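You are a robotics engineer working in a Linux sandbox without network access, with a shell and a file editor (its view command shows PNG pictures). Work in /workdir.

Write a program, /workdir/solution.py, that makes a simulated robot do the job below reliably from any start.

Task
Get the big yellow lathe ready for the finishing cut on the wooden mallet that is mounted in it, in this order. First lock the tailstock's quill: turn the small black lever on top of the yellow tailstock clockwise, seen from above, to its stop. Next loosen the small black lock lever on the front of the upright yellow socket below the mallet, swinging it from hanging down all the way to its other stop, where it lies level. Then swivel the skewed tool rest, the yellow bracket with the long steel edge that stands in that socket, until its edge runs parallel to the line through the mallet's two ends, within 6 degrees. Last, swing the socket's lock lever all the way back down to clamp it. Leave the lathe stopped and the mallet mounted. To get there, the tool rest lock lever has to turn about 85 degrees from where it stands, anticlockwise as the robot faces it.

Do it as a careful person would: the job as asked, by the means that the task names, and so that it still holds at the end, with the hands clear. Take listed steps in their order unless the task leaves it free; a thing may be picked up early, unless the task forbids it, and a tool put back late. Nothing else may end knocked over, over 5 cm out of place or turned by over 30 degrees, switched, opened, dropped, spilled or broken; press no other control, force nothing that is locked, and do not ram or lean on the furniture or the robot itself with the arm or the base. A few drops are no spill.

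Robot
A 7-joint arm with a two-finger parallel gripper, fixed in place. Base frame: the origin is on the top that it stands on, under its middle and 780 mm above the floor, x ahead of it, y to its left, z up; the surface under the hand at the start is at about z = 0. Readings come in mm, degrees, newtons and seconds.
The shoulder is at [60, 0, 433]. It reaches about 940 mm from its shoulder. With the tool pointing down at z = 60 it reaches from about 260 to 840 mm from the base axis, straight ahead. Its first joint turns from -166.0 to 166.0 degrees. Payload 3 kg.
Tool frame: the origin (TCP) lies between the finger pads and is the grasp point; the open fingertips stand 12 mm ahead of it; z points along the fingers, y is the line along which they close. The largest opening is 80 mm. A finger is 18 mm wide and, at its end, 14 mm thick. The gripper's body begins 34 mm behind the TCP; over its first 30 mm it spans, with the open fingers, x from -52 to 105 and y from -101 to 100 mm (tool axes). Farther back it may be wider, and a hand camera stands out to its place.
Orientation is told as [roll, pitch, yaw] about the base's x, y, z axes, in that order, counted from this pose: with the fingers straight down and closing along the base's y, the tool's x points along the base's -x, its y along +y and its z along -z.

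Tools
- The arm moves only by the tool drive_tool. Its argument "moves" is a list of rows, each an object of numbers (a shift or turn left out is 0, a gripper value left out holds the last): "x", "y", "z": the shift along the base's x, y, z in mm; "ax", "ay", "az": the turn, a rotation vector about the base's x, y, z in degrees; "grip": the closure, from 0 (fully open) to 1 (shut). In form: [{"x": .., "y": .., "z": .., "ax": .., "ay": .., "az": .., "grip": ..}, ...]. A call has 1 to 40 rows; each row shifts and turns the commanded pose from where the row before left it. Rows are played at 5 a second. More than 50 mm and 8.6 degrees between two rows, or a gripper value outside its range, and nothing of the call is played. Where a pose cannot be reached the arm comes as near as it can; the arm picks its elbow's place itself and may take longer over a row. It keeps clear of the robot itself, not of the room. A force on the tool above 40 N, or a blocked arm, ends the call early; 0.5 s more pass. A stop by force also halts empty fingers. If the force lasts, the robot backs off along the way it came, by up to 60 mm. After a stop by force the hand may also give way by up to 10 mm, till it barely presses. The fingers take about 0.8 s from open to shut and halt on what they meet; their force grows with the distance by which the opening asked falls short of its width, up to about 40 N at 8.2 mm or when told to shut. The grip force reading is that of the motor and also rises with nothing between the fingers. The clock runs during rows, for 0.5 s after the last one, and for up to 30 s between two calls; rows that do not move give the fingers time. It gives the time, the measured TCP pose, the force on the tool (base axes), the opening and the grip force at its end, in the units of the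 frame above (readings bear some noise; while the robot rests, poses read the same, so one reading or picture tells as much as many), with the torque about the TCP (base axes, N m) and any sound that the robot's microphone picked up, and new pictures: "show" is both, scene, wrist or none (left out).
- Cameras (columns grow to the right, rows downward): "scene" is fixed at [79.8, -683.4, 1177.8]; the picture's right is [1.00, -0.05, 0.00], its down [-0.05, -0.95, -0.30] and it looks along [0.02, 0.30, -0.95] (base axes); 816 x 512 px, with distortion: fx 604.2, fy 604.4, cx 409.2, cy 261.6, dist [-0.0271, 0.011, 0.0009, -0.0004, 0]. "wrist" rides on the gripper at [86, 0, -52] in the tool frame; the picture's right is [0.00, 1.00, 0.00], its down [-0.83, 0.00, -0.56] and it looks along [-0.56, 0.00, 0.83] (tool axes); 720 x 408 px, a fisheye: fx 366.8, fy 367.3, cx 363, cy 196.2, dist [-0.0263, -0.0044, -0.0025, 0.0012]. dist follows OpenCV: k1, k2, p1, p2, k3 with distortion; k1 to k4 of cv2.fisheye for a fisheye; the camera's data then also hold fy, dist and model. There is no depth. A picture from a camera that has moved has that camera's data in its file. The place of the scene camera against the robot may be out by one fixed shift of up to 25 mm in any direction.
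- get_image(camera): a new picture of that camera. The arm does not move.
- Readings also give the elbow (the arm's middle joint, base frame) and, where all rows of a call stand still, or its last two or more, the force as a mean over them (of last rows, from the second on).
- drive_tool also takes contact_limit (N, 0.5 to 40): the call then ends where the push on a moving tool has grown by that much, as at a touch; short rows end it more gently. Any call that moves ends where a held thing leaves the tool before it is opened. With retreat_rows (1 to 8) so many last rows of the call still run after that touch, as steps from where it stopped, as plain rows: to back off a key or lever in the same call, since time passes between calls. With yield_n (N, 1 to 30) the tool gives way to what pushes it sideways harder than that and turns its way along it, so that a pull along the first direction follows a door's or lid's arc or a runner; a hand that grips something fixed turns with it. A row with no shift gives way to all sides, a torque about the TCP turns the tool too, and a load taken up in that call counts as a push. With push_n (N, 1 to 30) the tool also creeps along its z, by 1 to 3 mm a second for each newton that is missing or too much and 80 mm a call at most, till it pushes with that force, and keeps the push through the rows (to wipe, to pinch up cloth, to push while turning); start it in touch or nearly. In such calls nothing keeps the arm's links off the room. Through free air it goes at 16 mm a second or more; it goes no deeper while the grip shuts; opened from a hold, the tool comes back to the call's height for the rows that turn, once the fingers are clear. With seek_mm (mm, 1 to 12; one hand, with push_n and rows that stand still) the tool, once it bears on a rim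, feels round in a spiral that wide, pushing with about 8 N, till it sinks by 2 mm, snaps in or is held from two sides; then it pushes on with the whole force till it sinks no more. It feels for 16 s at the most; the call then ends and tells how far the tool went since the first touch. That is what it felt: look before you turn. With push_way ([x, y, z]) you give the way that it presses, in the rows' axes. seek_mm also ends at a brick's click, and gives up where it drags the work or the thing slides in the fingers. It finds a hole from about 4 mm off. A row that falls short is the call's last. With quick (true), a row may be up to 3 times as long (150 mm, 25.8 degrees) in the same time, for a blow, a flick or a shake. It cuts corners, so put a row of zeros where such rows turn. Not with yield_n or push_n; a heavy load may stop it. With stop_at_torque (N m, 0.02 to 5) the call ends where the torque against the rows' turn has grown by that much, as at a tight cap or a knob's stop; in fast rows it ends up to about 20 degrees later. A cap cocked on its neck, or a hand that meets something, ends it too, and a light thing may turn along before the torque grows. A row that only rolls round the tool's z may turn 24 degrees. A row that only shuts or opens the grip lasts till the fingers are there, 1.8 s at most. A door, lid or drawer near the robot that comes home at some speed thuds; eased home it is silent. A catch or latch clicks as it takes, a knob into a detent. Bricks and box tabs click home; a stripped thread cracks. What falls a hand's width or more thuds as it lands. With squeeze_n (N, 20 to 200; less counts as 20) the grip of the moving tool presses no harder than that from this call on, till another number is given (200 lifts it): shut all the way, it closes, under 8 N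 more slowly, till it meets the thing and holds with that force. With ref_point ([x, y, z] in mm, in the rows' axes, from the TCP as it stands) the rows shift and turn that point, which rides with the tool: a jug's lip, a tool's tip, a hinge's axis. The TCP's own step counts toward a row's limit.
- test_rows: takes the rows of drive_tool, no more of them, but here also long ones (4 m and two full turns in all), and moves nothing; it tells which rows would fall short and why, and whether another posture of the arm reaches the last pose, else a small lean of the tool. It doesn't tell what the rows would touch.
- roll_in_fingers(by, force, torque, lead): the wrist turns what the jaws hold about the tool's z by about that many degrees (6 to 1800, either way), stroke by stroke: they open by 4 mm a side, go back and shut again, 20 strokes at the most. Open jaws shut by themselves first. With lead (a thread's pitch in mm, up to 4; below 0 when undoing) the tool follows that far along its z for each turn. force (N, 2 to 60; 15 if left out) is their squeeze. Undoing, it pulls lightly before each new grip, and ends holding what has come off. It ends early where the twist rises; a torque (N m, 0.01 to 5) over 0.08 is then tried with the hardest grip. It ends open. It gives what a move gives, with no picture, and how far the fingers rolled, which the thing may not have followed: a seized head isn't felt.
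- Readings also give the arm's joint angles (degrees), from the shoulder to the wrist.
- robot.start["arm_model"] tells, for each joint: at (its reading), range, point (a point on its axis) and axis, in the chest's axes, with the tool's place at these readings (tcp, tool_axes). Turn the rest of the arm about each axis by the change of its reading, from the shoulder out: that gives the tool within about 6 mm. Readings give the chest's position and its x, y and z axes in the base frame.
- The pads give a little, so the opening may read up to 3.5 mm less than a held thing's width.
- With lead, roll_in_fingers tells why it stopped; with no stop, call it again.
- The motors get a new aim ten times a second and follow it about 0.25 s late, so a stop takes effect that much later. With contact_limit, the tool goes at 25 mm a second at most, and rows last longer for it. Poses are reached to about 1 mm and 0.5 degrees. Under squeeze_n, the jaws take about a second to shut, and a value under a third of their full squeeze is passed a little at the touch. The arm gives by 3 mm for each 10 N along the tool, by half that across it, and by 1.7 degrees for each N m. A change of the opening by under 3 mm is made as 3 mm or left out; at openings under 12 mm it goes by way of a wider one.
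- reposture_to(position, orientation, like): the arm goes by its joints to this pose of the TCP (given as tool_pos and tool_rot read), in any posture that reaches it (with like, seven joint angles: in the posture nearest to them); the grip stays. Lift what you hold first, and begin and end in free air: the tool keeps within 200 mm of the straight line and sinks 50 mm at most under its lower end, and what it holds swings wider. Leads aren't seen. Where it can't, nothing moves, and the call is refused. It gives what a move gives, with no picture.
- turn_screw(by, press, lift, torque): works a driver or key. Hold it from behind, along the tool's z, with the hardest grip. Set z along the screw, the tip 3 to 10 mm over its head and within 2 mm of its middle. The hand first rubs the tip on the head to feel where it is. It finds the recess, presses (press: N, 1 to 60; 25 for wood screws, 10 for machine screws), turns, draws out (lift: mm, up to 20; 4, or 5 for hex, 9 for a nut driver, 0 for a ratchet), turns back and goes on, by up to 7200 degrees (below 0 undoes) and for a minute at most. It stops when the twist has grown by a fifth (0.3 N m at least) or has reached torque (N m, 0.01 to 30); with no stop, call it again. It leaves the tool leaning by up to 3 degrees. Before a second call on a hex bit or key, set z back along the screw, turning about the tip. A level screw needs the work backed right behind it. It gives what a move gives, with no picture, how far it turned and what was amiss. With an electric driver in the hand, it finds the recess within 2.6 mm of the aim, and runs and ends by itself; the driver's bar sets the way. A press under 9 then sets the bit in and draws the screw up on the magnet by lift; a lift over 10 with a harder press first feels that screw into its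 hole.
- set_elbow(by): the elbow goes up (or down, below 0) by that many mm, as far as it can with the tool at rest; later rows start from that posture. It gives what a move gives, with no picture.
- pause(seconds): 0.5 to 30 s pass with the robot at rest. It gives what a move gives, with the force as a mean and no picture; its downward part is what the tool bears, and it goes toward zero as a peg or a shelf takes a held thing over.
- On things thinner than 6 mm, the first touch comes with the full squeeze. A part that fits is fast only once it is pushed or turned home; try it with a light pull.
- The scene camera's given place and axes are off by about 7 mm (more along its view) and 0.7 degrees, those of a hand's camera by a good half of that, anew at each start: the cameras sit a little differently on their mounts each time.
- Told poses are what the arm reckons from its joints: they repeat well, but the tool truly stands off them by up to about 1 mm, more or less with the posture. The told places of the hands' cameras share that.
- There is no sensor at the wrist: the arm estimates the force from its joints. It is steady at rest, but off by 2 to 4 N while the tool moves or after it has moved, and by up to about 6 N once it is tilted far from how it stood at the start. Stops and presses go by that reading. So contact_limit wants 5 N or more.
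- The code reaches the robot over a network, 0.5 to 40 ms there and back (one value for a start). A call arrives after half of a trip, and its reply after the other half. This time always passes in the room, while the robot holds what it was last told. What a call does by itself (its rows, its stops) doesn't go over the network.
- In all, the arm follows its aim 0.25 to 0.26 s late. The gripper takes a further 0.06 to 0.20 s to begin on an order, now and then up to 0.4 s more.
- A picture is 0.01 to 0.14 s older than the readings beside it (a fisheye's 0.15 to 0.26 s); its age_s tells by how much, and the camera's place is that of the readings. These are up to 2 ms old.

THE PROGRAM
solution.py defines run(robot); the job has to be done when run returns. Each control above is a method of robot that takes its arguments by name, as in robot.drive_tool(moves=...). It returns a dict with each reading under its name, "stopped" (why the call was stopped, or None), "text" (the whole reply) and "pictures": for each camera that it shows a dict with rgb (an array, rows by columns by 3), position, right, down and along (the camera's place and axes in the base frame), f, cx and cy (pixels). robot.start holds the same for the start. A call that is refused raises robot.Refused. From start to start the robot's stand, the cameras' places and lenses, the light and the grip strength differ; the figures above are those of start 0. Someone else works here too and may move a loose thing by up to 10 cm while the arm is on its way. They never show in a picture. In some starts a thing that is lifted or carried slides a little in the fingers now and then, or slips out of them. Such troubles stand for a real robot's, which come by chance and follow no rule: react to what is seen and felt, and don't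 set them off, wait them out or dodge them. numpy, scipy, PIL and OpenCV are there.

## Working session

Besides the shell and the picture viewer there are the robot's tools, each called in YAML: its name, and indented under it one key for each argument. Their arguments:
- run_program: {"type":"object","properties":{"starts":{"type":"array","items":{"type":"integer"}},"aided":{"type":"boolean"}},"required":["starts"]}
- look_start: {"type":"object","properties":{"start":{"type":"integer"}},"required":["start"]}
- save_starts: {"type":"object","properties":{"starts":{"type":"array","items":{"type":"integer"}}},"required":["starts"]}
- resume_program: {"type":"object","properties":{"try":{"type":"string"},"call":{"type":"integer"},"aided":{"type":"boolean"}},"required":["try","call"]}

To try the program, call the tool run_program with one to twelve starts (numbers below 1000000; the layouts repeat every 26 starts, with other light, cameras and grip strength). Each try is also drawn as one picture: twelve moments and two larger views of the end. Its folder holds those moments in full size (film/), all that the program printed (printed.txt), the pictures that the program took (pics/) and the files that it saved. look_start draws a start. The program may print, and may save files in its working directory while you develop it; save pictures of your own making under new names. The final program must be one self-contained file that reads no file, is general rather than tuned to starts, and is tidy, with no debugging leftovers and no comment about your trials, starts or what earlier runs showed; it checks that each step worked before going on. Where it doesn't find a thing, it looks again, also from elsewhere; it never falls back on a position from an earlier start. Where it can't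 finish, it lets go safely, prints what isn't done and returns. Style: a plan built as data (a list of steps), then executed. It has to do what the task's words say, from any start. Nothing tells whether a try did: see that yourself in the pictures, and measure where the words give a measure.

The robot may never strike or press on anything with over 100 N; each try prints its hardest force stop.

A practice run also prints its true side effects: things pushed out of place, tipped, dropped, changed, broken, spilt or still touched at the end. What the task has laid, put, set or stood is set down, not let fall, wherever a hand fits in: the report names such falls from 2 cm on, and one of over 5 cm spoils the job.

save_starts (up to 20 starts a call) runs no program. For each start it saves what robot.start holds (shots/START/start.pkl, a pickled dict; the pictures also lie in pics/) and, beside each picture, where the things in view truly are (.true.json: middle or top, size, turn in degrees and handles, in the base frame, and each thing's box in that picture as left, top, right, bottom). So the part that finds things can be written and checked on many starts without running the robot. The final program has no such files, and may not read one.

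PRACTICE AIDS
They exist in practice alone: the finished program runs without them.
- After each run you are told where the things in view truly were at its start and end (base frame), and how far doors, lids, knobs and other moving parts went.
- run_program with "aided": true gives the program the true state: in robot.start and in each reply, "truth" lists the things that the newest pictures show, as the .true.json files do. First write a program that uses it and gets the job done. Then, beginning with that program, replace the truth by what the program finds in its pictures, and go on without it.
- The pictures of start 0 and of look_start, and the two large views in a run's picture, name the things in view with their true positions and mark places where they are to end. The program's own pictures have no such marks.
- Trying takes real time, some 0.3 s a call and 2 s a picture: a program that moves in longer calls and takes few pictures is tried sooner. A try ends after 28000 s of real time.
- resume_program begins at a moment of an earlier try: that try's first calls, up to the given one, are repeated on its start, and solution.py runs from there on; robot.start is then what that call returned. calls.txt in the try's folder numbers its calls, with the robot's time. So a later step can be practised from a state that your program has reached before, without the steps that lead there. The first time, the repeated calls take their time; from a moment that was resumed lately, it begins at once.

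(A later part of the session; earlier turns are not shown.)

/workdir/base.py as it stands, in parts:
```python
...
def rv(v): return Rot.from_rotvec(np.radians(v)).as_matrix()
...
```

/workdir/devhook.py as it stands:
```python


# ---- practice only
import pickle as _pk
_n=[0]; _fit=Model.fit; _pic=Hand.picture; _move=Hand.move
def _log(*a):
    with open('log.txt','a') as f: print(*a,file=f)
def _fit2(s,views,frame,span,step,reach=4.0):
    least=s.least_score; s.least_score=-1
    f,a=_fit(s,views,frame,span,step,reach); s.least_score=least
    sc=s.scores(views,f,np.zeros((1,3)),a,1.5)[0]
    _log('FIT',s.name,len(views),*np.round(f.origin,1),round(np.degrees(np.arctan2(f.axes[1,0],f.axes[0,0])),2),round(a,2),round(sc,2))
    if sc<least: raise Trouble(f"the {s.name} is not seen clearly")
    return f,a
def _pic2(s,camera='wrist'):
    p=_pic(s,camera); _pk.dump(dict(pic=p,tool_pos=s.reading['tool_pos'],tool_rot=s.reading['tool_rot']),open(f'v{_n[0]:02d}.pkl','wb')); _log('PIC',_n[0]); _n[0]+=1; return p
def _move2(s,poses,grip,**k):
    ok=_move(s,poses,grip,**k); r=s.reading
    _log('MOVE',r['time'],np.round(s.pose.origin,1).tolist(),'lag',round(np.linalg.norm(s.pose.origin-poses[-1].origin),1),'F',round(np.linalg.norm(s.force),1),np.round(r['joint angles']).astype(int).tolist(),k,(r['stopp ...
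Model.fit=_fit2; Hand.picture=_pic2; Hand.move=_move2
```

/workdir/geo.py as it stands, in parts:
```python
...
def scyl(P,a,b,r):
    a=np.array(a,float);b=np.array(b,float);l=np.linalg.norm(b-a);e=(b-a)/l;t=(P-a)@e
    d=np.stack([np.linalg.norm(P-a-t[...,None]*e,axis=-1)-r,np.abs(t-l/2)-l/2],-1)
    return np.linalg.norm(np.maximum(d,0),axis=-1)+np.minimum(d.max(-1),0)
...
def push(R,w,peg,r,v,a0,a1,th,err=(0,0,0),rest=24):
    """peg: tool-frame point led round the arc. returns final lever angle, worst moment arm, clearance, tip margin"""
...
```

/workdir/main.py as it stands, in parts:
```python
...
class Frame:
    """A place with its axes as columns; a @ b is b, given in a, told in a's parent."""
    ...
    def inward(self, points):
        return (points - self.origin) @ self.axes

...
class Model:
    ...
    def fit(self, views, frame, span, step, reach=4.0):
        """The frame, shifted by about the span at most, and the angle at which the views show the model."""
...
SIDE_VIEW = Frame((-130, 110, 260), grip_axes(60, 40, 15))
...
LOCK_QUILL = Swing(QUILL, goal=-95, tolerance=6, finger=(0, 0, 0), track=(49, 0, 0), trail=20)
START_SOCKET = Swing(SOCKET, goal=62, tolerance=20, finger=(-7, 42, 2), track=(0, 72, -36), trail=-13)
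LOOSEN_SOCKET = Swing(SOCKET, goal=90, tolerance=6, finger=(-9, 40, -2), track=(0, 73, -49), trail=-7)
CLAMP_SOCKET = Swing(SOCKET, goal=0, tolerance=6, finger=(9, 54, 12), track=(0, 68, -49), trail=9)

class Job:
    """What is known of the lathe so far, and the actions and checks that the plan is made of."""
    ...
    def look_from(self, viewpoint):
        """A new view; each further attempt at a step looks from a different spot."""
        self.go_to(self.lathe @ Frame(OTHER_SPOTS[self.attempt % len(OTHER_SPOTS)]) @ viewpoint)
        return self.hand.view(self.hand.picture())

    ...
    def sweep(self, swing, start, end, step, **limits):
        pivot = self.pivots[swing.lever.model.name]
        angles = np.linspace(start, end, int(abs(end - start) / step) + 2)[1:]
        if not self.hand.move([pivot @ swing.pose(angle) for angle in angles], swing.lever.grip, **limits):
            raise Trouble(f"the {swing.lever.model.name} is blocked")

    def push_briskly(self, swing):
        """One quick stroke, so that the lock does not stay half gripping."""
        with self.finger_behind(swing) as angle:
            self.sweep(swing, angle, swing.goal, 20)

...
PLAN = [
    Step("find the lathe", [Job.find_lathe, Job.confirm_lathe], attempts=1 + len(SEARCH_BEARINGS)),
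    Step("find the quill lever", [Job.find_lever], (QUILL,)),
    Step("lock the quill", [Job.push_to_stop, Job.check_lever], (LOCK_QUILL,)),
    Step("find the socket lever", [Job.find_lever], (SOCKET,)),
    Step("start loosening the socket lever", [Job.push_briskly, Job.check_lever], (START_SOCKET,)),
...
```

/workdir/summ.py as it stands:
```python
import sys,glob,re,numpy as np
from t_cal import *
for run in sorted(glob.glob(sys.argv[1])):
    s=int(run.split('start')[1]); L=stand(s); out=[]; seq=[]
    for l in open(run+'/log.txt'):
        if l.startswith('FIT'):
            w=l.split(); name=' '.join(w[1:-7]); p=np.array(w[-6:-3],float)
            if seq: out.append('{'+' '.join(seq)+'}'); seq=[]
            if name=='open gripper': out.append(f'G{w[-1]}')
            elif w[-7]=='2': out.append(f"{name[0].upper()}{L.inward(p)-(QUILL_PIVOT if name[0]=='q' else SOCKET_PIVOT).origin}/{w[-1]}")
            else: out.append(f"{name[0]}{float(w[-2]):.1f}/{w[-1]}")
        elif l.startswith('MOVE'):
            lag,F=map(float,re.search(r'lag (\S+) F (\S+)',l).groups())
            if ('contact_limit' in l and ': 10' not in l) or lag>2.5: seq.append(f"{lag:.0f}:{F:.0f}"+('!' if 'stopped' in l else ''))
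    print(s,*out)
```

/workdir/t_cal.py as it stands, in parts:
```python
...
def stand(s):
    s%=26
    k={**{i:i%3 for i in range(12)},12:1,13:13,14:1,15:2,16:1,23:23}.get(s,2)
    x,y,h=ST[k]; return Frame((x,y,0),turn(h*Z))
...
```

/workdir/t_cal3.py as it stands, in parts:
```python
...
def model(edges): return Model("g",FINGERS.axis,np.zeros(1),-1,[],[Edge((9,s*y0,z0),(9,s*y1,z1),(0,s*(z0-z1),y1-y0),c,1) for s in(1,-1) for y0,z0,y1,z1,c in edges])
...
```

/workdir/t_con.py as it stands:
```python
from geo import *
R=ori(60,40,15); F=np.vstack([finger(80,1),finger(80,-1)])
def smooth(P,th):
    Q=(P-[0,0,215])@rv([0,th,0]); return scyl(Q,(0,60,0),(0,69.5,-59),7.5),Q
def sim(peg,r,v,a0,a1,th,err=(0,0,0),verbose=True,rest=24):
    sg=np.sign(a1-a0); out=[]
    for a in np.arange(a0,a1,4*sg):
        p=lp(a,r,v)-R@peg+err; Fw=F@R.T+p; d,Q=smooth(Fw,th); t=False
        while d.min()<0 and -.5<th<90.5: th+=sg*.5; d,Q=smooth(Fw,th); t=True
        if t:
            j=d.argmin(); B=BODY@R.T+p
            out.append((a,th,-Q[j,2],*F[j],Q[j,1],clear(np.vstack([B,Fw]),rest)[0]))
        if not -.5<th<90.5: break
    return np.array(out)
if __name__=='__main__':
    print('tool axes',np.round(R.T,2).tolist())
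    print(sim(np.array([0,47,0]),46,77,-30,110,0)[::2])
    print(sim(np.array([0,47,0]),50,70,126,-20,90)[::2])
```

run_program:
  starts: [17,13,23]
  aided: true

```text
start 17: the program ran to its end; ended at 78 s after 31 calls; force stops 0; side effects: none; picture: runs/023_start17/film.png
truly, at the start (base frame, mm): quill lock lever middle [141.0, -664.0, 410.0], turned to 80.0 degrees (shut 0.0, open 90.0); tool rest lock lever middle [202.0, -340.0, 201.0], turned to 0.0 degrees (shut 0.0, open 90.0); tool rest middle [256.0, -385.0, 318.0], turned to 19.7 degrees (shut -25.0, open 25.0); hexagon bar middle [513.0, -187.0, 476.0], turned -132.0 degrees; wire brush middle [560.0, -196.0, 480.0], turned -106.0 degrees; small spanner middle [592.0, -238.0, 470.0], turned -120.0 degrees; headstock mat middle [584.0, -183.0, 467.0], turned -135.0 degrees; indexing bar middle [545.0, -120.0, 475.0], turned -135.0 degrees; direction knob middle [467.0, -124.0, 407.0], turned to -30.0 degrees (shut -30.0, open 30.0); centre drift middle [633.0, -139.0, 474.0], turned -110.0 degrees; stop button middle [471.0, -143.0, 305.0], slid to -0.0 (shut 0.0, open 4.0); mallet blank middle [338.0, -446.0, 349.0], turned 43.0 degrees; spindle lock knob middle [538.0, -53.0, 370.0], turned to 0.0 degrees (shut 0.0, open 90.0); start button middle [508.0, -105.0, 305.0], slid to -0.0 (shut 0.0, open 4.0); lathe spindle middle [663.0, -115.0, 350.0], turned to 0.0 degrees (shut 0.0, open 360.0); blow gun middle [650.0, -457.0, 394.0], turned -135.0 degrees
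truly, at the end (base frame, mm): quill lock lever middle [141.0, -664.0, 410.0], turned to 80.0 degrees (shut 0.0, open 90.0); tool rest lock lever middle [202.0, -340.0, 201.0], turned to 0.0 degrees (shut 0.0, open 90.0); tool rest middle [256.0, -385.0, 318.0], turned to 19.7 degrees (shut -25.0, open 25.0); live centre middle [206.0, -572.0, 350.0], turned to -0.0 degrees (shut 0.0, open 360.0); mallet blank middle [338.0, -446.0, 349.0], turned 43.0 degrees; tailstock quill middle [146.0, -632.0, 350.0], slid to -0.2 (shut -40.0, open 40.0); tailstock door middle [74.0, -633.0, 292.0], turned to -0.0 degrees (shut 0.0, open 100.0); hexagon bar middle [513.0, -187.0, 476.0], turned -132.0 degrees; wire brush middle [560.0, -196.0, 480.0], turned -106.0 degrees; small spanner middle [592.0, -238.0, 470.0], turned -120.0 degrees; direction knob middle [467.0, -124.0, 407.0], turned to -30.0 degrees (shut -30.0, open 30.0); tool rest banjo middle [292.0, -436.0, 131.0], slid to 0.8 (shut -30.0, open 70.0); blow gun middle [650.0, -457.0, 394.0], turned -135.0 degrees; headstock mat middle [584.0, -183.0, 467.0], turned -135.0 degrees
truly, parts that move: quill lock lever turns from 0 (shut) to 90 (open) degrees: 80 at the start, 80 to 80 on the way, 80 at the end; tool rest lock lever turns from 0 (shut) to 90 (open) degrees: 0 at the start, 0 to 0 on the way, 0 at the end; tool rest turns from -25 (shut) to 25 (open) degrees: 19.7 at the start, 19.7 to 19.7 on the way, 19.7 at the end; direction knob turns from -30 (shut) to 30 (open) degrees: -30 at the start, -30 to -30 on the way, -30 at the end; stop button slides from 0 (shut) to 4 (open) mm: -0 at the start, -0 to -0 on the way, -0 at the end; spindle lock knob turns from 0 (shut) to 90 (open) degrees: 0 at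 the start, 0 to 0 on the way, 0 at the end; start button slides from 0 (shut) to 4 (open) mm: -0 at the start, -0 to -0 on the way, -0 at the end; lathe spindle turns from 0 (shut) to 360 (open) degrees: 0 at the start, 0 to 0 on the way, 0 at the end
0 [ 251.1 -360.8    0. ] 44.0 [-24. -23.  -7. 122.  -3.  80. -31.]
find the lathe: forced
1 [ 253.8 -361.9    0. ] 46.0 [-37. -30. -11. 120.  -5.  90.  -1.]
find the lathe: forced
2 [ 241.6 -340.9    0. ] 44.0 [  6. -37.  31. 120.  18.  93. -12.]
find the lathe: forced
3 [ 241.6 -340.9    0. ] 44.0 [136. -19. -15. 110.  -5.  88.  12.]
find the lathe: forced
4 [ 245.9 -375.6    0. ] 44.0 [  2. -82. -42. 102. -66. 133.  48.]
True [ 246.3 -383.3    0. ] [ 45. -72. -57. 102. -58. 125.  27.]

start 13: the program ran to its end; ended at 88 s after 32 calls; force stops 0; side effects: none; picture: runs/023_start13/film.png
truly, at the start (base frame, mm): quill lock lever middle [420.0, 519.0, 410.0], turned to 80.0 degrees (shut 0.0, open 90.0); tool rest lock lever middle [148.0, 334.0, 201.0], turned to 0.0 degrees (shut 0.0, open 90.0); tool rest middle [141.0, 403.0, 318.0], turned to 19.7 degrees (shut -25.0, open 25.0)
truly, at the end (base frame, mm): quill lock lever middle [420.0, 519.0, 410.0], turned to 80.0 degrees (shut 0.0, open 90.0); tool rest lock lever middle [148.0, 334.0, 201.0], turned to 0.0 degrees (shut 0.0, open 90.0); tool rest middle [141.0, 403.0, 318.0], turned to 19.7 degrees (shut -25.0, open 25.0); live centre middle [309.0, 500.0, 350.0], turned to 0.0 degrees (shut 0.0, open 360.0); mallet blank middle [126.0, 505.0, 349.0], turned 176.0 degrees; tailstock quill middle [394.0, 500.0, 350.0], slid to -0.2 (shut -40.0, open 40.0); tailstock door middle [445.0, 450.0, 292.0], turned to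 -0.0 degrees (shut 0.0, open 100.0); hexagon bar middle [-181.0, 445.0, 476.0], turned 3.0 degrees; wire brush middle [-207.0, 484.0, 480.0], turned 29.0 degrees; small spanner middle [-200.0, 537.0, 470.0], turned 15.0 degrees; tool rest banjo middle [152.0, 465.0, 131.0], slid to 0.7 (shut -30.0, open 70.0); direction knob middle [-192.0, 368.0, 407.0], turned to -30.0 degrees (shut -30.0, open 30.0); blow gun middle [-86.0, 733.0, 394.0], turned 0.0 degrees; tailstock middle [474.0, 495.0, 203.0], slid to 0.0 (shut -160.0, open 200.0); tailstock hand wheel middle [600.0, 503.0, 348.0], turned to -14.1 degrees (shut -3600.0, open 3600.0)
truly, parts that move: quill lock lever turns from 0 (shut) to 90 (open) degrees: 80 at the start, 80 to 80 on the way, 80 at the end; tool rest lock lever turns from 0 (shut) to 90 (open) degrees: 0 at the start, 0 to 0 on the way, 0 at the end; tool rest turns from -25 (shut) to 25 (open) degrees: 19.7 at the start, 19.7 to 19.7 on the way, 19.7 at the end; live centre turns from 0 (shut) to 360 (open) degrees: 0 at the start, 0 to 0 on the way, 0 at the end; tailstock quill slides from -40 (shut) to 40 (open) mm: -0.2 at the start, -0.2 to -0.2 on the way, -0.2 at the end; tailstock door turns from 0 (shut) to 100 (open) degrees: -0 at the start, -0 to -0 on the way, -0 at the end; tailstock hand wheel turns from -3600 (shut) to 3600 (open) degrees: -14.1 at the start, -14.1 to -14.1 on the way, -14.1 at the end; stop button slides from 0 (shut) to 4 (open) mm: -0 at the start, -0 to -0 on the way, -0 at the end
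0 [154.3 407.9   0. ] 178.0 [14. -9.  4. 96.  1. 94. 18.]
find the lathe: forced
1 [161.1 400.6   0. ] 178.0 [-13. -34. -27. 120. -15.  92.   9.]
find the lathe: forced
2 [139.6 387.4   0. ] 178.0 [ 29. -31.  16. 120.   8.  90.  -2.]
find the lathe: forced
3 [161.1 400.6   0. ] 178.0 [138. -19. -17. 110.  -6.  88.  12.]
find the lathe: forced
4 [161.1 400.6   0. ] 178.0 [  4. -84. -41. 102. -67. 135.  49.]
True [149.2 398.    0. ] [128. -17. -49. 109. -14.  92.  -6.]

start 23: the program ran to its end; ended at 81 s after 31 calls; force stops 0; side effects: none; picture: runs/023_start23/film.png
truly, at the start (base frame, mm): quill lock lever middle [519.0, -320.0, 410.0], turned to 80.0 degrees (shut 0.0, open 90.0); tool rest lock lever middle [334.0, -48.0, 201.0], turned to 0.0 degrees (shut 0.0, open 90.0); tool rest middle [403.0, -41.0, 318.0], turned to 19.7 degrees (shut -25.0, open 25.0); tailstock quill middle [500.0, -294.0, 350.0], slid to -0.2 (shut -40.0, open 40.0); tailstock door middle [450.0, -345.0, 292.0], turned to -0.0 degrees (shut 0.0, open 100.0); live centre middle [500.0, -209.0, 350.0], turned to -0.0 degrees (shut 0.0, open 360.0); tailstock hand wheel middle [503.0, -500.0, 348.0], turned to -14.1 degrees (shut -3600.0, open 3600.0); tailstock middle [495.0, -374.0, 203.0], slid to 0.0 (shut -160.0, open 200.0)
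truly, at the end (base frame, mm): quill lock lever middle [519.0, -320.0, 410.0], turned to 80.0 degrees (shut 0.0, open 90.0); tool rest lock lever middle [334.0, -48.0, 201.0], turned to 0.0 degrees (shut 0.0, open 90.0); tool rest middle [403.0, -41.0, 318.0], turned to 19.7 degrees (shut -25.0, open 25.0); mallet blank middle [504.0, -26.0, 349.0], turned 88.0 degrees; live centre middle [500.0, -209.0, 350.0], turned to -0.0 degrees (shut 0.0, open 360.0); tailstock quill middle [500.0, -294.0, 350.0], slid to -0.2 (shut -40.0, open 40.0); hexagon bar middle [445.0, 281.0, 476.0], turned -87.0 degrees; wire brush middle [484.0, 307.0, 480.0], turned -61.0 degrees; tailstock door middle [450.0, -345.0, 292.0], turned to -0.0 degrees (shut 0.0, open 100.0); direction knob middle [368.0, 292.0, 407.0], turned to -30.0 degrees (shut -30.0, open 30.0); small spanner middle [537.0, 300.0, 470.0], turned -75.0 degrees; headstock mat middle [493.0, 333.0, 467.0], turned -90.0 degrees; blow gun middle [733.0, 186.0, 394.0], turned -90.0 degrees; indexing bar middle [420.0, 350.0, 475.0], turned -90.0 degrees; stop button middle [384.0, 282.0, 305.0], slid to -0.0 (shut 0.0, open 4.0); tool rest banjo middle [465.0, -52.0, 131.0], slid to 0.8 (shut -30.0, open 70.0)
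truly, parts that move: quill lock lever turns from 0 (shut) to 90 (open) degrees: 80 at the start, 80 to 80 on the way, 80 at the end; tool rest lock lever turns from 0 (shut) to 90 (open) degrees: 0 at the start, 0 to 0 on the way, 0 at the end; tool rest turns from -25 (shut) to 25 (open) degrees: 19.7 at the start, 19.7 to 19.7 on the way, 19.7 at the end; tailstock quill slides from -40 (shut) to 40 (open) mm: -0.2 at the start, -0.2 to -0.2 on the way, -0.2 at the end; tailstock door turns from 0 (shut) to 100 (open) degrees: -0 at the start, -0 to -0 on the way, -0 at the end; live centre turns from 0 (shut) to 360 (open) degrees: -0 at the start, -0 to -0 on the way, -0 at the end; tailstock hand wheel turns from -3600 (shut) to 3600 (open) degrees: -14.1 at the start, -14.1 to -14.1 on the way, -14.1 at the end; tailstock slides from -160 (shut) to 200 (open) mm: 0 at the start, 0 to 0 on the way, 0 at the end
0 [387.5 -63.5   0. ] 92.0 [-16. -24. -29. 113. -11.  88. -43.]
find the lathe: forced
1 [392. -49.   0.] 90.0 [-26. -32. -18. 120.  -9.  90.   3.]
find the lathe: forced
2 [382.6 -47.8   0. ] 86.0 [ 17. -33.  24. 120.  13.  91.  -7.]
find the lathe: forced
3 [361.2 -53.3   0. ] 86.0 [134. -19. -14. 110.  -4.  88.  11.]
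find the lathe: forced
4 [371. -14.   0.] 90.0 [  2. -82. -42. 103. -65. 133.  48.]
True [394.4 -50.    0. ] [ 71. -60. -49. 123. -36. 110.  33.]
```

```bash
cd /workdir; sed -i 's/^SEARCH_BEARINGS = .*/SEARCH_BEARINGS = [-60, 60, 0]/' main.py; cat > ex10.py <<'E'


_fl=Job.find_lever
def _find(job,lever):
    _fl(job,lever)
    x=job.robot.start['tool_pos'][0]
    off={-61.8:(3,3,0),224.0:(-3,-3,2),532.9:(0,4,-2),327.8:(2,-3,-3)}[round(x,1)]
    job.pivots[lever.model.name]=job.pivots[lever.model.name]@Frame(off); print('offset',off)
    job.true_off=off
def _read(job,lever):
    _,a=lever.model.fit([job.look_from(lever.viewpoint)],job.pivots[lever.model.name]@Frame(-np.array(job.true_off)),(0,0,2),2)
    return a
Job.read_lever=_read
for _s in PLAN:
    _s.calls=[_find if c is _fl else c for c in _s.calls]
E
cat main.py devhook.py ex10.py > solution.py
```

```text
(no output)
```

run_program:
  starts: [0,1,13,23]
  aided: true

```text
start 0: the program ran to its end; ended at 121 s after 109 calls; force stops 0; side effects: none; picture: runs/024_start0/film.png
truly, at the start (base frame, mm): quill lock lever middle [70.0, -664.0, 410.0], turned to 80.0 degrees (shut 0.0, open 90.0); tool rest lock lever middle [132.0, -340.0, 201.0], turned to 0.0 degrees (shut 0.0, open 90.0); tool rest middle [186.0, -385.0, 318.0], turned to 19.7 degrees (shut -25.0, open 25.0); live centre middle [135.0, -572.0, 350.0], turned to 0.0 degrees (shut 0.0, open 360.0); tailstock quill middle [75.0, -632.0, 350.0], slid to -0.2 (shut -40.0, open 40.0); tailstock door middle [4.0, -633.0, 292.0], turned to -0.0 degrees (shut 0.0, open 100.0)
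truly, at the end (base frame, mm): quill lock lever middle [67.0, -680.0, 410.0], turned to -0.0 degrees (shut 0.0, open 90.0); tool rest lock lever middle [131.0, -340.0, 201.0], turned to -0.0 degrees (shut 0.0, open 90.0); tool rest middle [183.0, -389.0, 316.0], turned to -1.7 degrees (shut -25.0, open 25.0); live centre middle [135.0, -572.0, 350.0], turned to -0.1 degrees (shut 0.0, open 360.0); mallet blank middle [265.0, -443.0, 350.0], turned -36.0 degrees; tailstock quill middle [75.0, -632.0, 350.0], slid to -0.2 (shut -40.0, open 40.0); tailstock door middle [3.0, -633.0, 292.0], turned to -0.0 degrees (shut 0.0, open 100.0); hexagon bar middle [443.0, -187.0, 476.0], turned -132.0 degrees; wire brush middle [489.0, -196.0, 480.0], turned -106.0 degrees; small spanner middle [521.0, -238.0, 470.0], turned -120.0 degrees; direction knob middle [396.0, -124.0, 407.0], turned to -30.0 degrees (shut -30.0, open 30.0); tool rest banjo middle [221.0, -435.0, 131.0], slid to 1.2 (shut -30.0, open 70.0); blow gun middle [579.0, -457.0, 394.0], turned -135.0 degrees; headstock mat middle [514.0, -183.0, 467.0], turned -135.0 degrees
truly, parts that move: quill lock lever turns from 0 (shut) to 90 (open) degrees: 80 at the start, -0 to 80 on the way, -0 at the end; tool rest lock lever turns from 0 (shut) to 90 (open) degrees: 0 at the start, 0 to 90 on the way, -0 at the end; tool rest turns from -25 (shut) to 25 (open) degrees: 19.7 at the start, -1.7 to 19.7 on the way, -1.7 at the end; live centre turns from 0 (shut) to 360 (open) degrees: 0 at the start, -0.1 to 0 on the way, -0.1 at the end; tailstock quill slides from -40 (shut) to 40 (open) mm: -0.2 at the start, -0.2 to -0.2 on the way, -0.2 at the end; tailstock door turns from 0 (shut) to 100 (open) degrees: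 -0 at the start, -0 to -0 on the way, -0 at the end; tool rest post slides from -24 (shut) to 25 (open) mm: 0 at the start, -1.9 to 0.2 on the way, -1.9 at the end; tool rest banjo slides from -30 (shut) to 70 (open) mm: 0.7 at the start, 0.7 to 1.2 on the way, 1.2 at the end
offset (3, 3, 0)
offset (3, 3, 0)
Done: quill locked, tool rest clamped 2.1 degrees off the mallet's axis.

start 1: the program ran to its end; ended at 128 s after 113 calls; force stops 0; side effects: none; picture: runs/024_start1/film.png
truly, at the start (base frame, mm): quill lock lever middle [105.0, -699.0, 410.0], turned to 80.0 degrees (shut 0.0, open 90.0); tool rest lock lever middle [167.0, -376.0, 201.0], turned to 0.0 degrees (shut 0.0, open 90.0); tool rest middle [221.0, -420.0, 318.0], turned to 19.7 degrees (shut -25.0, open 25.0); mallet blank middle [303.0, -481.0, 349.0], turned 42.0 degrees; live centre middle [170.0, -607.0, 350.0], turned to 0.0 degrees (shut 0.0, open 360.0); wire brush middle [524.0, -231.0, 480.0], turned -106.0 degrees; small spanner middle [557.0, -273.0, 470.0], turned -120.0 degrees; direction knob middle [431.0, -160.0, 407.0], turned to -30.0 degrees (shut -30.0, open 30.0); tailstock quill middle [110.0, -668.0, 350.0], slid to -0.2 (shut -40.0, open 40.0); headstock mat middle [549.0, -219.0, 467.0], turned -135.0 degrees; indexing bar middle [509.0, -156.0, 475.0], turned -135.0 degrees
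truly, at the end (base frame, mm): quill lock lever middle [103.0, -715.0, 410.0], turned to 0.0 degrees (shut 0.0, open 90.0); tool rest lock lever middle [157.0, -385.0, 215.0], turned to 90.0 degrees (shut 0.0, open 90.0); tool rest middle [218.0, -425.0, 316.0], turned to -5.5 degrees (shut -25.0, open 25.0); live centre middle [170.0, -607.0, 350.0], turned to -0.5 degrees (shut 0.0, open 360.0); mallet blank middle [300.0, -478.0, 350.0], turned -27.0 degrees; tailstock quill middle [110.0, -668.0, 350.0], slid to -0.2 (shut -40.0, open 40.0); tailstock door middle [39.0, -668.0, 292.0], turned to -0.0 degrees (shut 0.0, open 100.0); hexagon bar middle [478.0, -222.0, 476.0], turned -132.0 degrees; wire brush middle [524.0, -231.0, 480.0], turned -106.0 degrees; small spanner middle [557.0, -273.0, 470.0], turned -120.0 degrees; direction knob middle [431.0, -160.0, 407.0], turned to -30.0 degrees (shut -30.0, open 30.0); tool rest banjo middle [257.0, -471.0, 131.0], slid to 1.1 (shut -30.0, open 70.0); blow gun middle [615.0, -493.0, 394.0], turned -135.0 degrees; headstock mat middle [549.0, -219.0, 467.0], turned -135.0 degrees
truly, parts that move: quill lock lever turns from 0 (shut) to 90 (open) degrees: 80 at the start, -0 to 80 on the way, 0 at the end; tool rest lock lever turns from 0 (shut) to 90 (open) degrees: 0 at the start, 0 to 90 on the way, 90 at the end; tool rest turns from -25 (shut) to 25 (open) degrees: 19.7 at the start, -5.5 to 19.7 on the way, -5.5 at the end; live centre turns from 0 (shut) to 360 (open) degrees: 0 at the start, -0.5 to 0 on the way, -0.5 at the end; direction knob turns from -30 (shut) to 30 (open) degrees: -30 at the start, -30 to -30 on the way, -30 at the end; tailstock quill slides from -40 (shut) to 40 (open) mm: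 -0.2 at the start, -0.2 to -0.2 on the way, -0.2 at the end; tailstock door turns from 0 (shut) to 100 (open) degrees: -0 at the start, -0 to -0 on the way, -0 at the end; tool rest banjo slides from -30 (shut) to 70 (open) mm: 0.7 at the start, 0.7 to 1.1 on the way, 1.1 at the end
offset (-3, -3, 2)
offset (-3, -3, 2)
clamp the socket lever: the socket lever is blocked
clamp the socket lever: the socket lever is blocked
clamp the socket lever: the socket lever is blocked
Not done: clamp the socket lever; see that the tool rest stayed parallel

start 13: the program ran to its end; ended at 136 s after 124 calls; force stops 0; side effects: none; picture: runs/024_start13/film.png
truly, at the start (base frame, mm): quill lock lever middle [420.0, 519.0, 410.0], turned to 80.0 degrees (shut 0.0, open 90.0); tool rest lock lever middle [148.0, 334.0, 201.0], turned to 0.0 degrees (shut 0.0, open 90.0); tool rest middle [141.0, 403.0, 318.0], turned to 19.7 degrees (shut -25.0, open 25.0)
truly, at the end (base frame, mm): quill lock lever middle [433.0, 528.0, 410.0], turned to 0.4 degrees (shut 0.0, open 90.0); tool rest lock lever middle [148.0, 333.0, 201.0], turned to -0.0 degrees (shut 0.0, open 90.0); tool rest middle [145.0, 404.0, 316.0], turned to -1.5 degrees (shut -25.0, open 25.0); live centre middle [309.0, 500.0, 350.0], turned to -0.2 degrees (shut 0.0, open 360.0); mallet blank middle [126.0, 500.0, 350.0], turned 96.0 degrees; tailstock quill middle [394.0, 500.0, 350.0], slid to -0.2 (shut -40.0, open 40.0); tailstock door middle [445.0, 450.0, 292.0], turned to -0.0 degrees (shut 0.0, open 100.0); hexagon bar middle [-181.0, 445.0, 476.0], turned 3.0 degrees; wire brush middle [-207.0, 484.0, 480.0], turned 29.0 degrees; small spanner middle [-200.0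, 537.0, 470.0], turned 15.0 degrees; direction knob middle [-192.0, 368.0, 407.0], turned to -30.0 degrees (shut -30.0, open 30.0); tool rest banjo middle [151.0, 464.0, 131.0], slid to 1.2 (shut -30.0, open 70.0); blow gun middle [-86.0, 733.0, 394.0], turned 0.0 degrees; headstock mat middle [-233.0, 493.0, 467.0], turned 0.0 degrees
truly, parts that move: quill lock lever turns from 0 (shut) to 90 (open) degrees: 80 at the start, -0 to 80 on the way, 0.4 at the end; tool rest lock lever turns from 0 (shut) to 90 (open) degrees: 0 at the start, 0 to 90 on the way, -0 at the end; tool rest turns from -25 (shut) to 25 (open) degrees: 19.7 at the start, -1.5 to 19.7 on the way, -1.5 at the end; live centre turns from 0 (shut) to 360 (open) degrees: 0 at the start, -0.2 to 0 on the way, -0.2 at the end; tailstock quill slides from -40 (shut) to 40 (open) mm: -0.2 at the start, -0.2 to -0.2 on the way, -0.2 at the end; tailstock door turns from 0 (shut) to 100 (open) degrees: -0 at the start, -0 to -0 on the way, -0 at the end; tool rest banjo slides from -30 (shut) to 70 (open) mm: 0.7 at the start, 0.7 to 1.2 on the way, 1.2 at the end; tailstock slides from -160 (shut) to 200 (open) mm: 0 at the start, 0 to 0.1 on the way, 0.1 at the end
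offset (0, 4, -2)
offset (0, 4, -2)
start loosening the socket lever: the socket lever is 24 degrees short
Done: quill locked, tool rest clamped 2.2 degrees off the mallet's axis.

start 23: the program ran to its end; ended at 118 s after 109 calls; force stops 0; side effects: none; picture: runs/024_start23/film.png
truly, at the start (base frame, mm): quill lock lever middle [519.0, -320.0, 410.0], turned to 80.0 degrees (shut 0.0, open 90.0); tool rest lock lever middle [334.0, -48.0, 201.0], turned to 0.0 degrees (shut 0.0, open 90.0); tool rest middle [403.0, -41.0, 318.0], turned to 19.7 degrees (shut -25.0, open 25.0); tailstock quill middle [500.0, -294.0, 350.0], slid to -0.2 (shut -40.0, open 40.0); tailstock door middle [450.0, -345.0, 292.0], turned to -0.0 degrees (shut 0.0, open 100.0); live centre middle [500.0, -209.0, 350.0], turned to -0.0 degrees (shut 0.0, open 360.0); tailstock hand wheel middle [503.0, -500.0, 348.0], turned to -14.1 degrees (shut -3600.0, open 3600.0); tailstock middle [495.0, -374.0, 203.0], slid to 0.0 (shut -160.0, open 200.0)
truly, at the end (base frame, mm): quill lock lever middle [528.0, -333.0, 410.0], turned to 0.0 degrees (shut 0.0, open 90.0); tool rest lock lever middle [333.0, -48.0, 201.0], turned to -0.0 degrees (shut 0.0, open 90.0); tool rest middle [405.0, -46.0, 317.0], turned to -4.4 degrees (shut -25.0, open 25.0); live centre middle [500.0, -209.0, 350.0], turned to -0.1 degrees (shut 0.0, open 360.0); mallet blank middle [500.0, -26.0, 350.0], turned 6.0 degrees; tailstock quill middle [500.0, -294.0, 350.0], slid to -0.2 (shut -40.0, open 40.0); tailstock door middle [450.0, -345.0, 292.0], turned to -0.0 degrees (shut 0.0, open 100.0); hexagon bar middle [445.0, 281.0, 476.0], turned -87.0 degrees; wire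 brush middle [484.0, 307.0, 480.0], turned -61.0 degrees; small spanner middle [537.0, 300.0, 470.0], turned -75.0 degrees; direction knob middle [368.0, 292.0, 407.0], turned to -30.0 degrees (shut -30.0, open 30.0); tool rest banjo middle [464.0, -52.0, 131.0], slid to 1.2 (shut -30.0, open 70.0); headstock mat middle [493.0, 333.0, 467.0], turned -90.0 degrees
truly, parts that move: quill lock lever turns from 0 (shut) to 90 (open) degrees: 80 at the start, -0 to 80 on the way, 0 at the end; tool rest lock lever turns from 0 (shut) to 90 (open) degrees: 0 at the start, 0 to 90 on the way, -0 at the end; tool rest turns from -25 (shut) to 25 (open) degrees: 19.7 at the start, -4.4 to 19.7 on the way, -4.4 at the end; tailstock quill slides from -40 (shut) to 40 (open) mm: -0.2 at the start, -0.2 to -0.2 on the way, -0.2 at the end; tailstock door turns from 0 (shut) to 100 (open) degrees: -0 at the start, -0 to -0 on the way, -0 at the end; live centre turns from 0 (shut) to 360 (open) degrees: -0 at the start, -0.2 to -0 on the way, -0.1 at the end; tailstock hand wheel turns from -3600 (shut) to 3600 (open) degrees: -14.1 at the start, -14.1 to -14.1 on the way, -14.1 at the end; tailstock slides from -160 (shut) to 200 (open) mm: 0 at the start, 0 to 0.1 on the way, 0.1 at the end
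offset (2, -3, -3)
offset (2, -3, -3)
Done: quill locked, tool rest clamped 0.7 degrees off the mallet's axis.
```

```bash
cd /workdir; python3 summ.py 'runs/024_*'; tail -22 runs/024_start1/log.txt | cut -c1-170; cat > t_blk.py <<'E'
from t_cal import *
import re
L=stand(1)
for l in open('runs/024_start1/log.txt'):
    if 'stopped' in l:
        p=L.inward(np.array(eval(re.search(r'\[.*?\]',l).group())))
        print('tcp',p,'peg',p+SIDE_VIEW.axes@[9,54,12]-[0,0,215])
E
python3 t_blk.py
```

```text
0 G0.8 m0.4/0.3 Q[-1.2 -0.  -0.8]/0.67 q-13.8/0.66 {5:7 5:8 5:8 5:9 6:9 6:10 8:14 10:16} q-93.2/0.56 S[-0.4  0.8 -0.3]/0.63 s-2.5/0.68 {3:11} s44.8/0.67 s44.7/0.67 {2:8 2:9 2:10 3:9 2:8 3:9 4:14 5:17} s90.0/0.67 m1.0/0.36 t19.3/0.72 {1:2} m0.9/0.36 t3.0/0.68 m1.0/0.38 t3.0/0.68 s89.8/0.68 {5:8 5:9 5:8 5:10 7:13 9:17} s-2.3/0.67 m0.9/0.37 t3.0/0.69
1 G0.74 m-1.5/0.27 Q[-1.   2.   2.5]/0.74 q-13.8/0.71 {2:4 2:4 4:7 6:17} q-93.9/0.5 S[-3.2  0.1 -0.1]/0.68 s-2.0/0.69 {4:12} s64.1/0.59 s63.9/0.59 {1:6 2:6 2:11 4:17} s90.3/0.7 m1.0/0.39 t19.2/0.71 {1:4} m1.0/0.38 t-0.9/0.66 m1.0/0.38 t-0.9/0.67 s90.0/0.67 {31:6! 3:3 3:2} s89.9/0.68 {31:8!} s90.8/0.6
13 G0.84 m-0.4/0.26 Q[ 0.5 -1.  -0.8]/0.76 q-13.9/0.7 {6:13 6:12 6:12 6:14 7:14 6:12 8:15 10:19 12:21} q-94.2/0.6 S[ 0.8 -1.2  1.4]/0.58 s-2.0/0.7 {5:15} s38.0/0.69 s37.8/0.69 {3:9} s43.1/0.68 s44.2/0.67 {3:10 3:10 4:10 4:13 3:9 3:10 4:10 5:18} s90.4/0.69 m1.0/0.35 t19.4/0.74 {1:1} m0.9/0.37 t3.2/0.69 m0.9/0.37 t3.1/0.69 s90.3/0.68 {3:11 3:8 4:8 4:8 5:11 7:16} s-2.2/0.71 m0.9/0.38 t3.1/0.69
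23 G0.82 m-2.0/0.28 Q[-0.3  0.1 -0.1]/0.74 q-13.9/0.69 {3:5 4:7 4:7 4:6 4:8 5:7 6:11 8:16 10:20} q-94.5/0.58 S[-1.7  0.9 -1.2]/0.6 s-1.6/0.7 {3:11} s53.2/0.64 s53.4/0.64 {2:9 1:9 1:8 1:8 2:10 3:18} s90.5/0.68 m1.0/0.37 t19.2/0.73 {2:1} m0.9/0.38 t0.2/0.71 m0.9/0.38 t0.1/0.7 s90.5/0.69 {2:9 3:9 3:10 3:9 4:12 5:17 7:22} s-1.5/0.68 m0.9/0.38 t0.2/0.65
MOVE 94.9 [73.8, -457.4, 258.8] lag 1.4 F 3.8 [-92, 14, -16, 136, 67, 73, -135] {} 
MOVE 97.0 [107.7, -460.8, 238.6] lag 1.6 F 2.5 [-89, 16, -13, 137, 72, 69, -137] {'contact_limit': 10} 
MOVE 100.6 [109.9, -457.0, 182.2] lag 31.4 F 5.5 [-89, 25, -12, 135, 76, 68, -143] {'contact_limit': 25} stopped in row 12: the force on the tool
MOVE 101.7 [78.0, -454.1, 214.7] lag 2.7 F 3.0 [-91, 21, -16, 135, 71, 72, -141] {} 
MOVE 102.8 [27.4, -448.4, 273.6] lag 3.1 F 2.1 [-94, 14, -20, 135, 62, 78, -135] {} 
MOVE 103.6 [24.4, -448.9, 272.1] lag 0.5 F 2.2 [-94, 14, -20, 134, 62, 77, -135] {} 
PIC 13
FIT socket lever 1 206.2 -419.4 215.0 44.48 89.9 0.68
MOVE 105.9 [73.6, -456.3, 257.9] lag 0.4 F 2.5 [-90, 14, -18, 136, 68, 73, -135] {} 
MOVE 108.0 [107.8, -460.0, 238.4] lag 0.8 F 2.1 [-88, 17, -15, 137, 72, 70, -137] {'contact_limit': 10} 
MOVE 111.5 [109.6, -456.7, 181.3] lag 31.1 F 8.5 [-88, 25, -14, 135, 77, 69, -143] {'contact_limit': 25} stopped in row 11: the force on the tool
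MOVE 112.6 [76.8, -453.4, 214.9] lag 2.3 F 2.8 [-89, 21, -17, 135, 71, 72, -140] {} 
MOVE 113.8 [43.8, -415.7, 280.9] lag 1.9 F 2.0 [-91, 8, -22, 142, 61, 75, -135] {} 
PIC 14
FIT socket lever 1 206.2 -419.4 215.0 44.48 90.8 0.6
MOVE 116.1 [75.4, -454.6, 260.0] lag 2.2 F 2.4 [-88, 14, -19, 137, 68, 74, -135] {} 
MOVE 116.8 [73.7, -456.5, 259.2] lag 0.8 F 2.3 [-88, 15, -19, 136, 68, 74, -136] {} 
MOVE 119.0 [107.9, -459.6, 238.9] lag 0.8 F 2.1 [-86, 17, -17, 137, 73, 71, -137] {'contact_limit': 10} 
MOVE 122.5 [109.4, -456.4, 181.9] lag 31.2 F 6.5 [-86, 25, -16, 135, 77, 70, -143] {'contact_limit': 25} stopped in row 12: the force on the tool
MOVE 123.6 [78.2, -453.7, 214.9] lag 3.1 F 2.4 [-88, 21, -19, 136, 72, 72, -141] {} 
MOVE 127.6 [207.3, -487.6, 560.5] lag 3.1 F 4.0 [-71, -4, 0, 102, -4, 90, -26] {} 
MOVE 128.3 [203.7, -490.0, 560.6] lag 1.4 F 3.1 [-72, -4, 0, 102, -4, 90, -26] {} 
tcp [-97.9  41.6 182.2] peg [-47.7  66.6 -34.2]
tcp [-97.9  42.  181.3] peg [-47.7  67.  -35.1]
tcp [-97.8  42.4 181.9] peg [-47.7  67.4 -34.5]
```

```bash
cd /workdir; cat > t_con5.py <<'E'
from t_con import *
import geo,t_con
def slever(P,th):
    Q=(P-[0,0,215])@rv([0,th,0])
    return np.minimum(scyl(Q,(0,61,0),(0,67,-43),6.5),scyl(Q,(0,66.8,-42),(0,68.5,-54.5),7.2))
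geo.slever=slever
def show(peg,r,v,a0,a1,th,rest,E):
    peg=np.array(peg); o=sim(peg,r,v,a0,a1,th,rest=rest)
    p=push(R,80,peg,r,v,a0,a1,th,rest=rest)
    print(peg,r,v,'trail',np.round((o[:,0]-o[:,1])[[0,len(o)//2,-1]]),'rad',np.round(o[::3,2]),'c0',p['c0'],p['cl'][0],p['cl'][1])
    w=[]
    for e in E:
        p=push(R,80,peg,r,v,a0,a1,th,e,rest=rest); w.append(f'{p["th"]:.0f}/{p["cl"][0]:.0f}{p["cl"][1][:3]}/a{p["arm"]}')
    print('    ',*w)
E=[(-6.2,-2.9,1.9),(-7,0,0),(-5,3,0),(6,0,0),(0,5,0),(0,-5,0),(0,0,5),(0,0,-5),(4,3,3)]
for peg,r,v in [((9,54,12),49,68),((9,51,10),49,68),((9,50,9),49,68),((9,49,9),49,67),((9,48,8),49,67),((9,48,8),50,67)]:
    show(peg,r,v,118,-24,90,0,E)
for peg,r,v in [((-9,40,-2),49,73),((-9,40,-2),47,73)]:
    show(peg,r,v,28,118,52,19,E)
E
python3 t_con5.py
```

```text
[ 9 54 12] 49 68 trail [10.  9.  6.] rad [52. 48. 48. 48. 48. 48. 48. 47.] c0 14.1 11.1 blever
     -1/9ble/a5 -1/11ble/a4 -1/14ble/a42 -1/12ble/a42 -1/16ble/a14 -1/7ble/a38 -1/11hub/a25 -1/9ble/a47 -1/14hub/a31
[ 9 51 10] 49 68 trail [10. 12. 10.] rad [48. 46. 45. 45. 46. 47. 47. 43.] c0 13.6 11.4 blever
     -1/10ble/a43 -1/11ble/a42 -1/14ble/a10 -1/12ble/a13 -1/16ble/a28 -1/7ble/a37 -1/11hub/a37 -1/10ble/a45 -1/14hub/a22
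[ 9 50  9] 49 68 trail [10. 14. 14.] rad [47. 45. 44. 44. 45. 46. 47. 43.] c0 13.3 11.4 blever
     -1/9ble/a45 -1/11ble/a42 -1/14ble/a32 -1/12ble/a12 -1/16ble/a33 -1/7ble/a36 -1/12hub/a9 -1/10ble/a44 -1/13hub/a14
[ 9 49  9] 49 67 trail [10. 14. 14.] rad [46. 44. 43. 43. 44. 45. 46. 45.] c0 13.6 11.1 blever
     -1/9ble/a43 -1/11ble/a44 -1/14ble/a35 -1/12ble/a20 -1/16ble/a32 -1/7ble/a34 -1/11hub/a17 -1/9ble/a43 -1/13hub/a22
[ 9 48  8] 49 67 trail [11. 16. 14.] rad [44. 43. 42. 42. 44. 45. 46. 46.] c0 13.4 10.9 blever
     -1/9ble/a42 -1/10ble/a43 -1/13ble/a43 -1/12ble/a34 -1/16ble/a32 -1/7ble/a7 -1/10hub/a9 -1/9ble/a37 -1/13hub/a31
[ 9 48  8] 50 67 trail [10. 16. 14.] rad [45. 42. 43. 44. 45. 46. 47. 47.] c0 13.8 10.5 blever
     -1/8ble/a42 -1/10ble/a45 -1/13ble/a37 -1/12ble/a15 -1/15ble/a32 -1/6ble/a11 -1/11hub/a19 -1/9ble/a42 -1/14hub/a16
[-9 40 -2] 49 73 trail [-8. -8. -6.] rad [49. 49. 49. 49.] c0 9.6 8.4 blever
     91/11ble/a5 91/8ble/a4 91/7ble/a30 91/8ble/a27 91/6ble/a26 91/9lev/a27 91/13ble/a30 91/4ble/a31 91/10ble/a24
[-9 40 -2] 47 73 trail [-7. -8. -6.] rad [46. 47. 46. 47.] c0 9.3 10.1 blever
     91/13ble/a14 91/10ble/a24 91/9ble/a28 91/10lev/a3 91/8ble/a20 91/9lev/a32 91/15ble/a27 91/5ble/a27 91/12ble/a7
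```

```bash
cd /workdir; python3 - <<'E'
s=open('main.py').read()
s=s.replace("goal=62, tolerance=20, finger=(-7, 42, 2)","goal=68, tolerance=28, finger=(-7, 42, 2)")
s=s.replace("track=(0, 73, -49), trail=-7)","track=(0, 73, -48), trail=-7)")
s=s.replace("finger=(9, 54, 12), track=(0, 68, -49), trail=9)","finger=(9, 51, 10), track=(0, 68, -50), trail=11)")
s=s.replace("self.sweep(swing, angle, swing.goal, 20)","self.sweep(swing, angle, swing.goal, 23)")
open('main.py','w').write(s)
E
cat main.py devhook.py > solution.py; awk 'length>120' main.py
```

```text
(no output)
```

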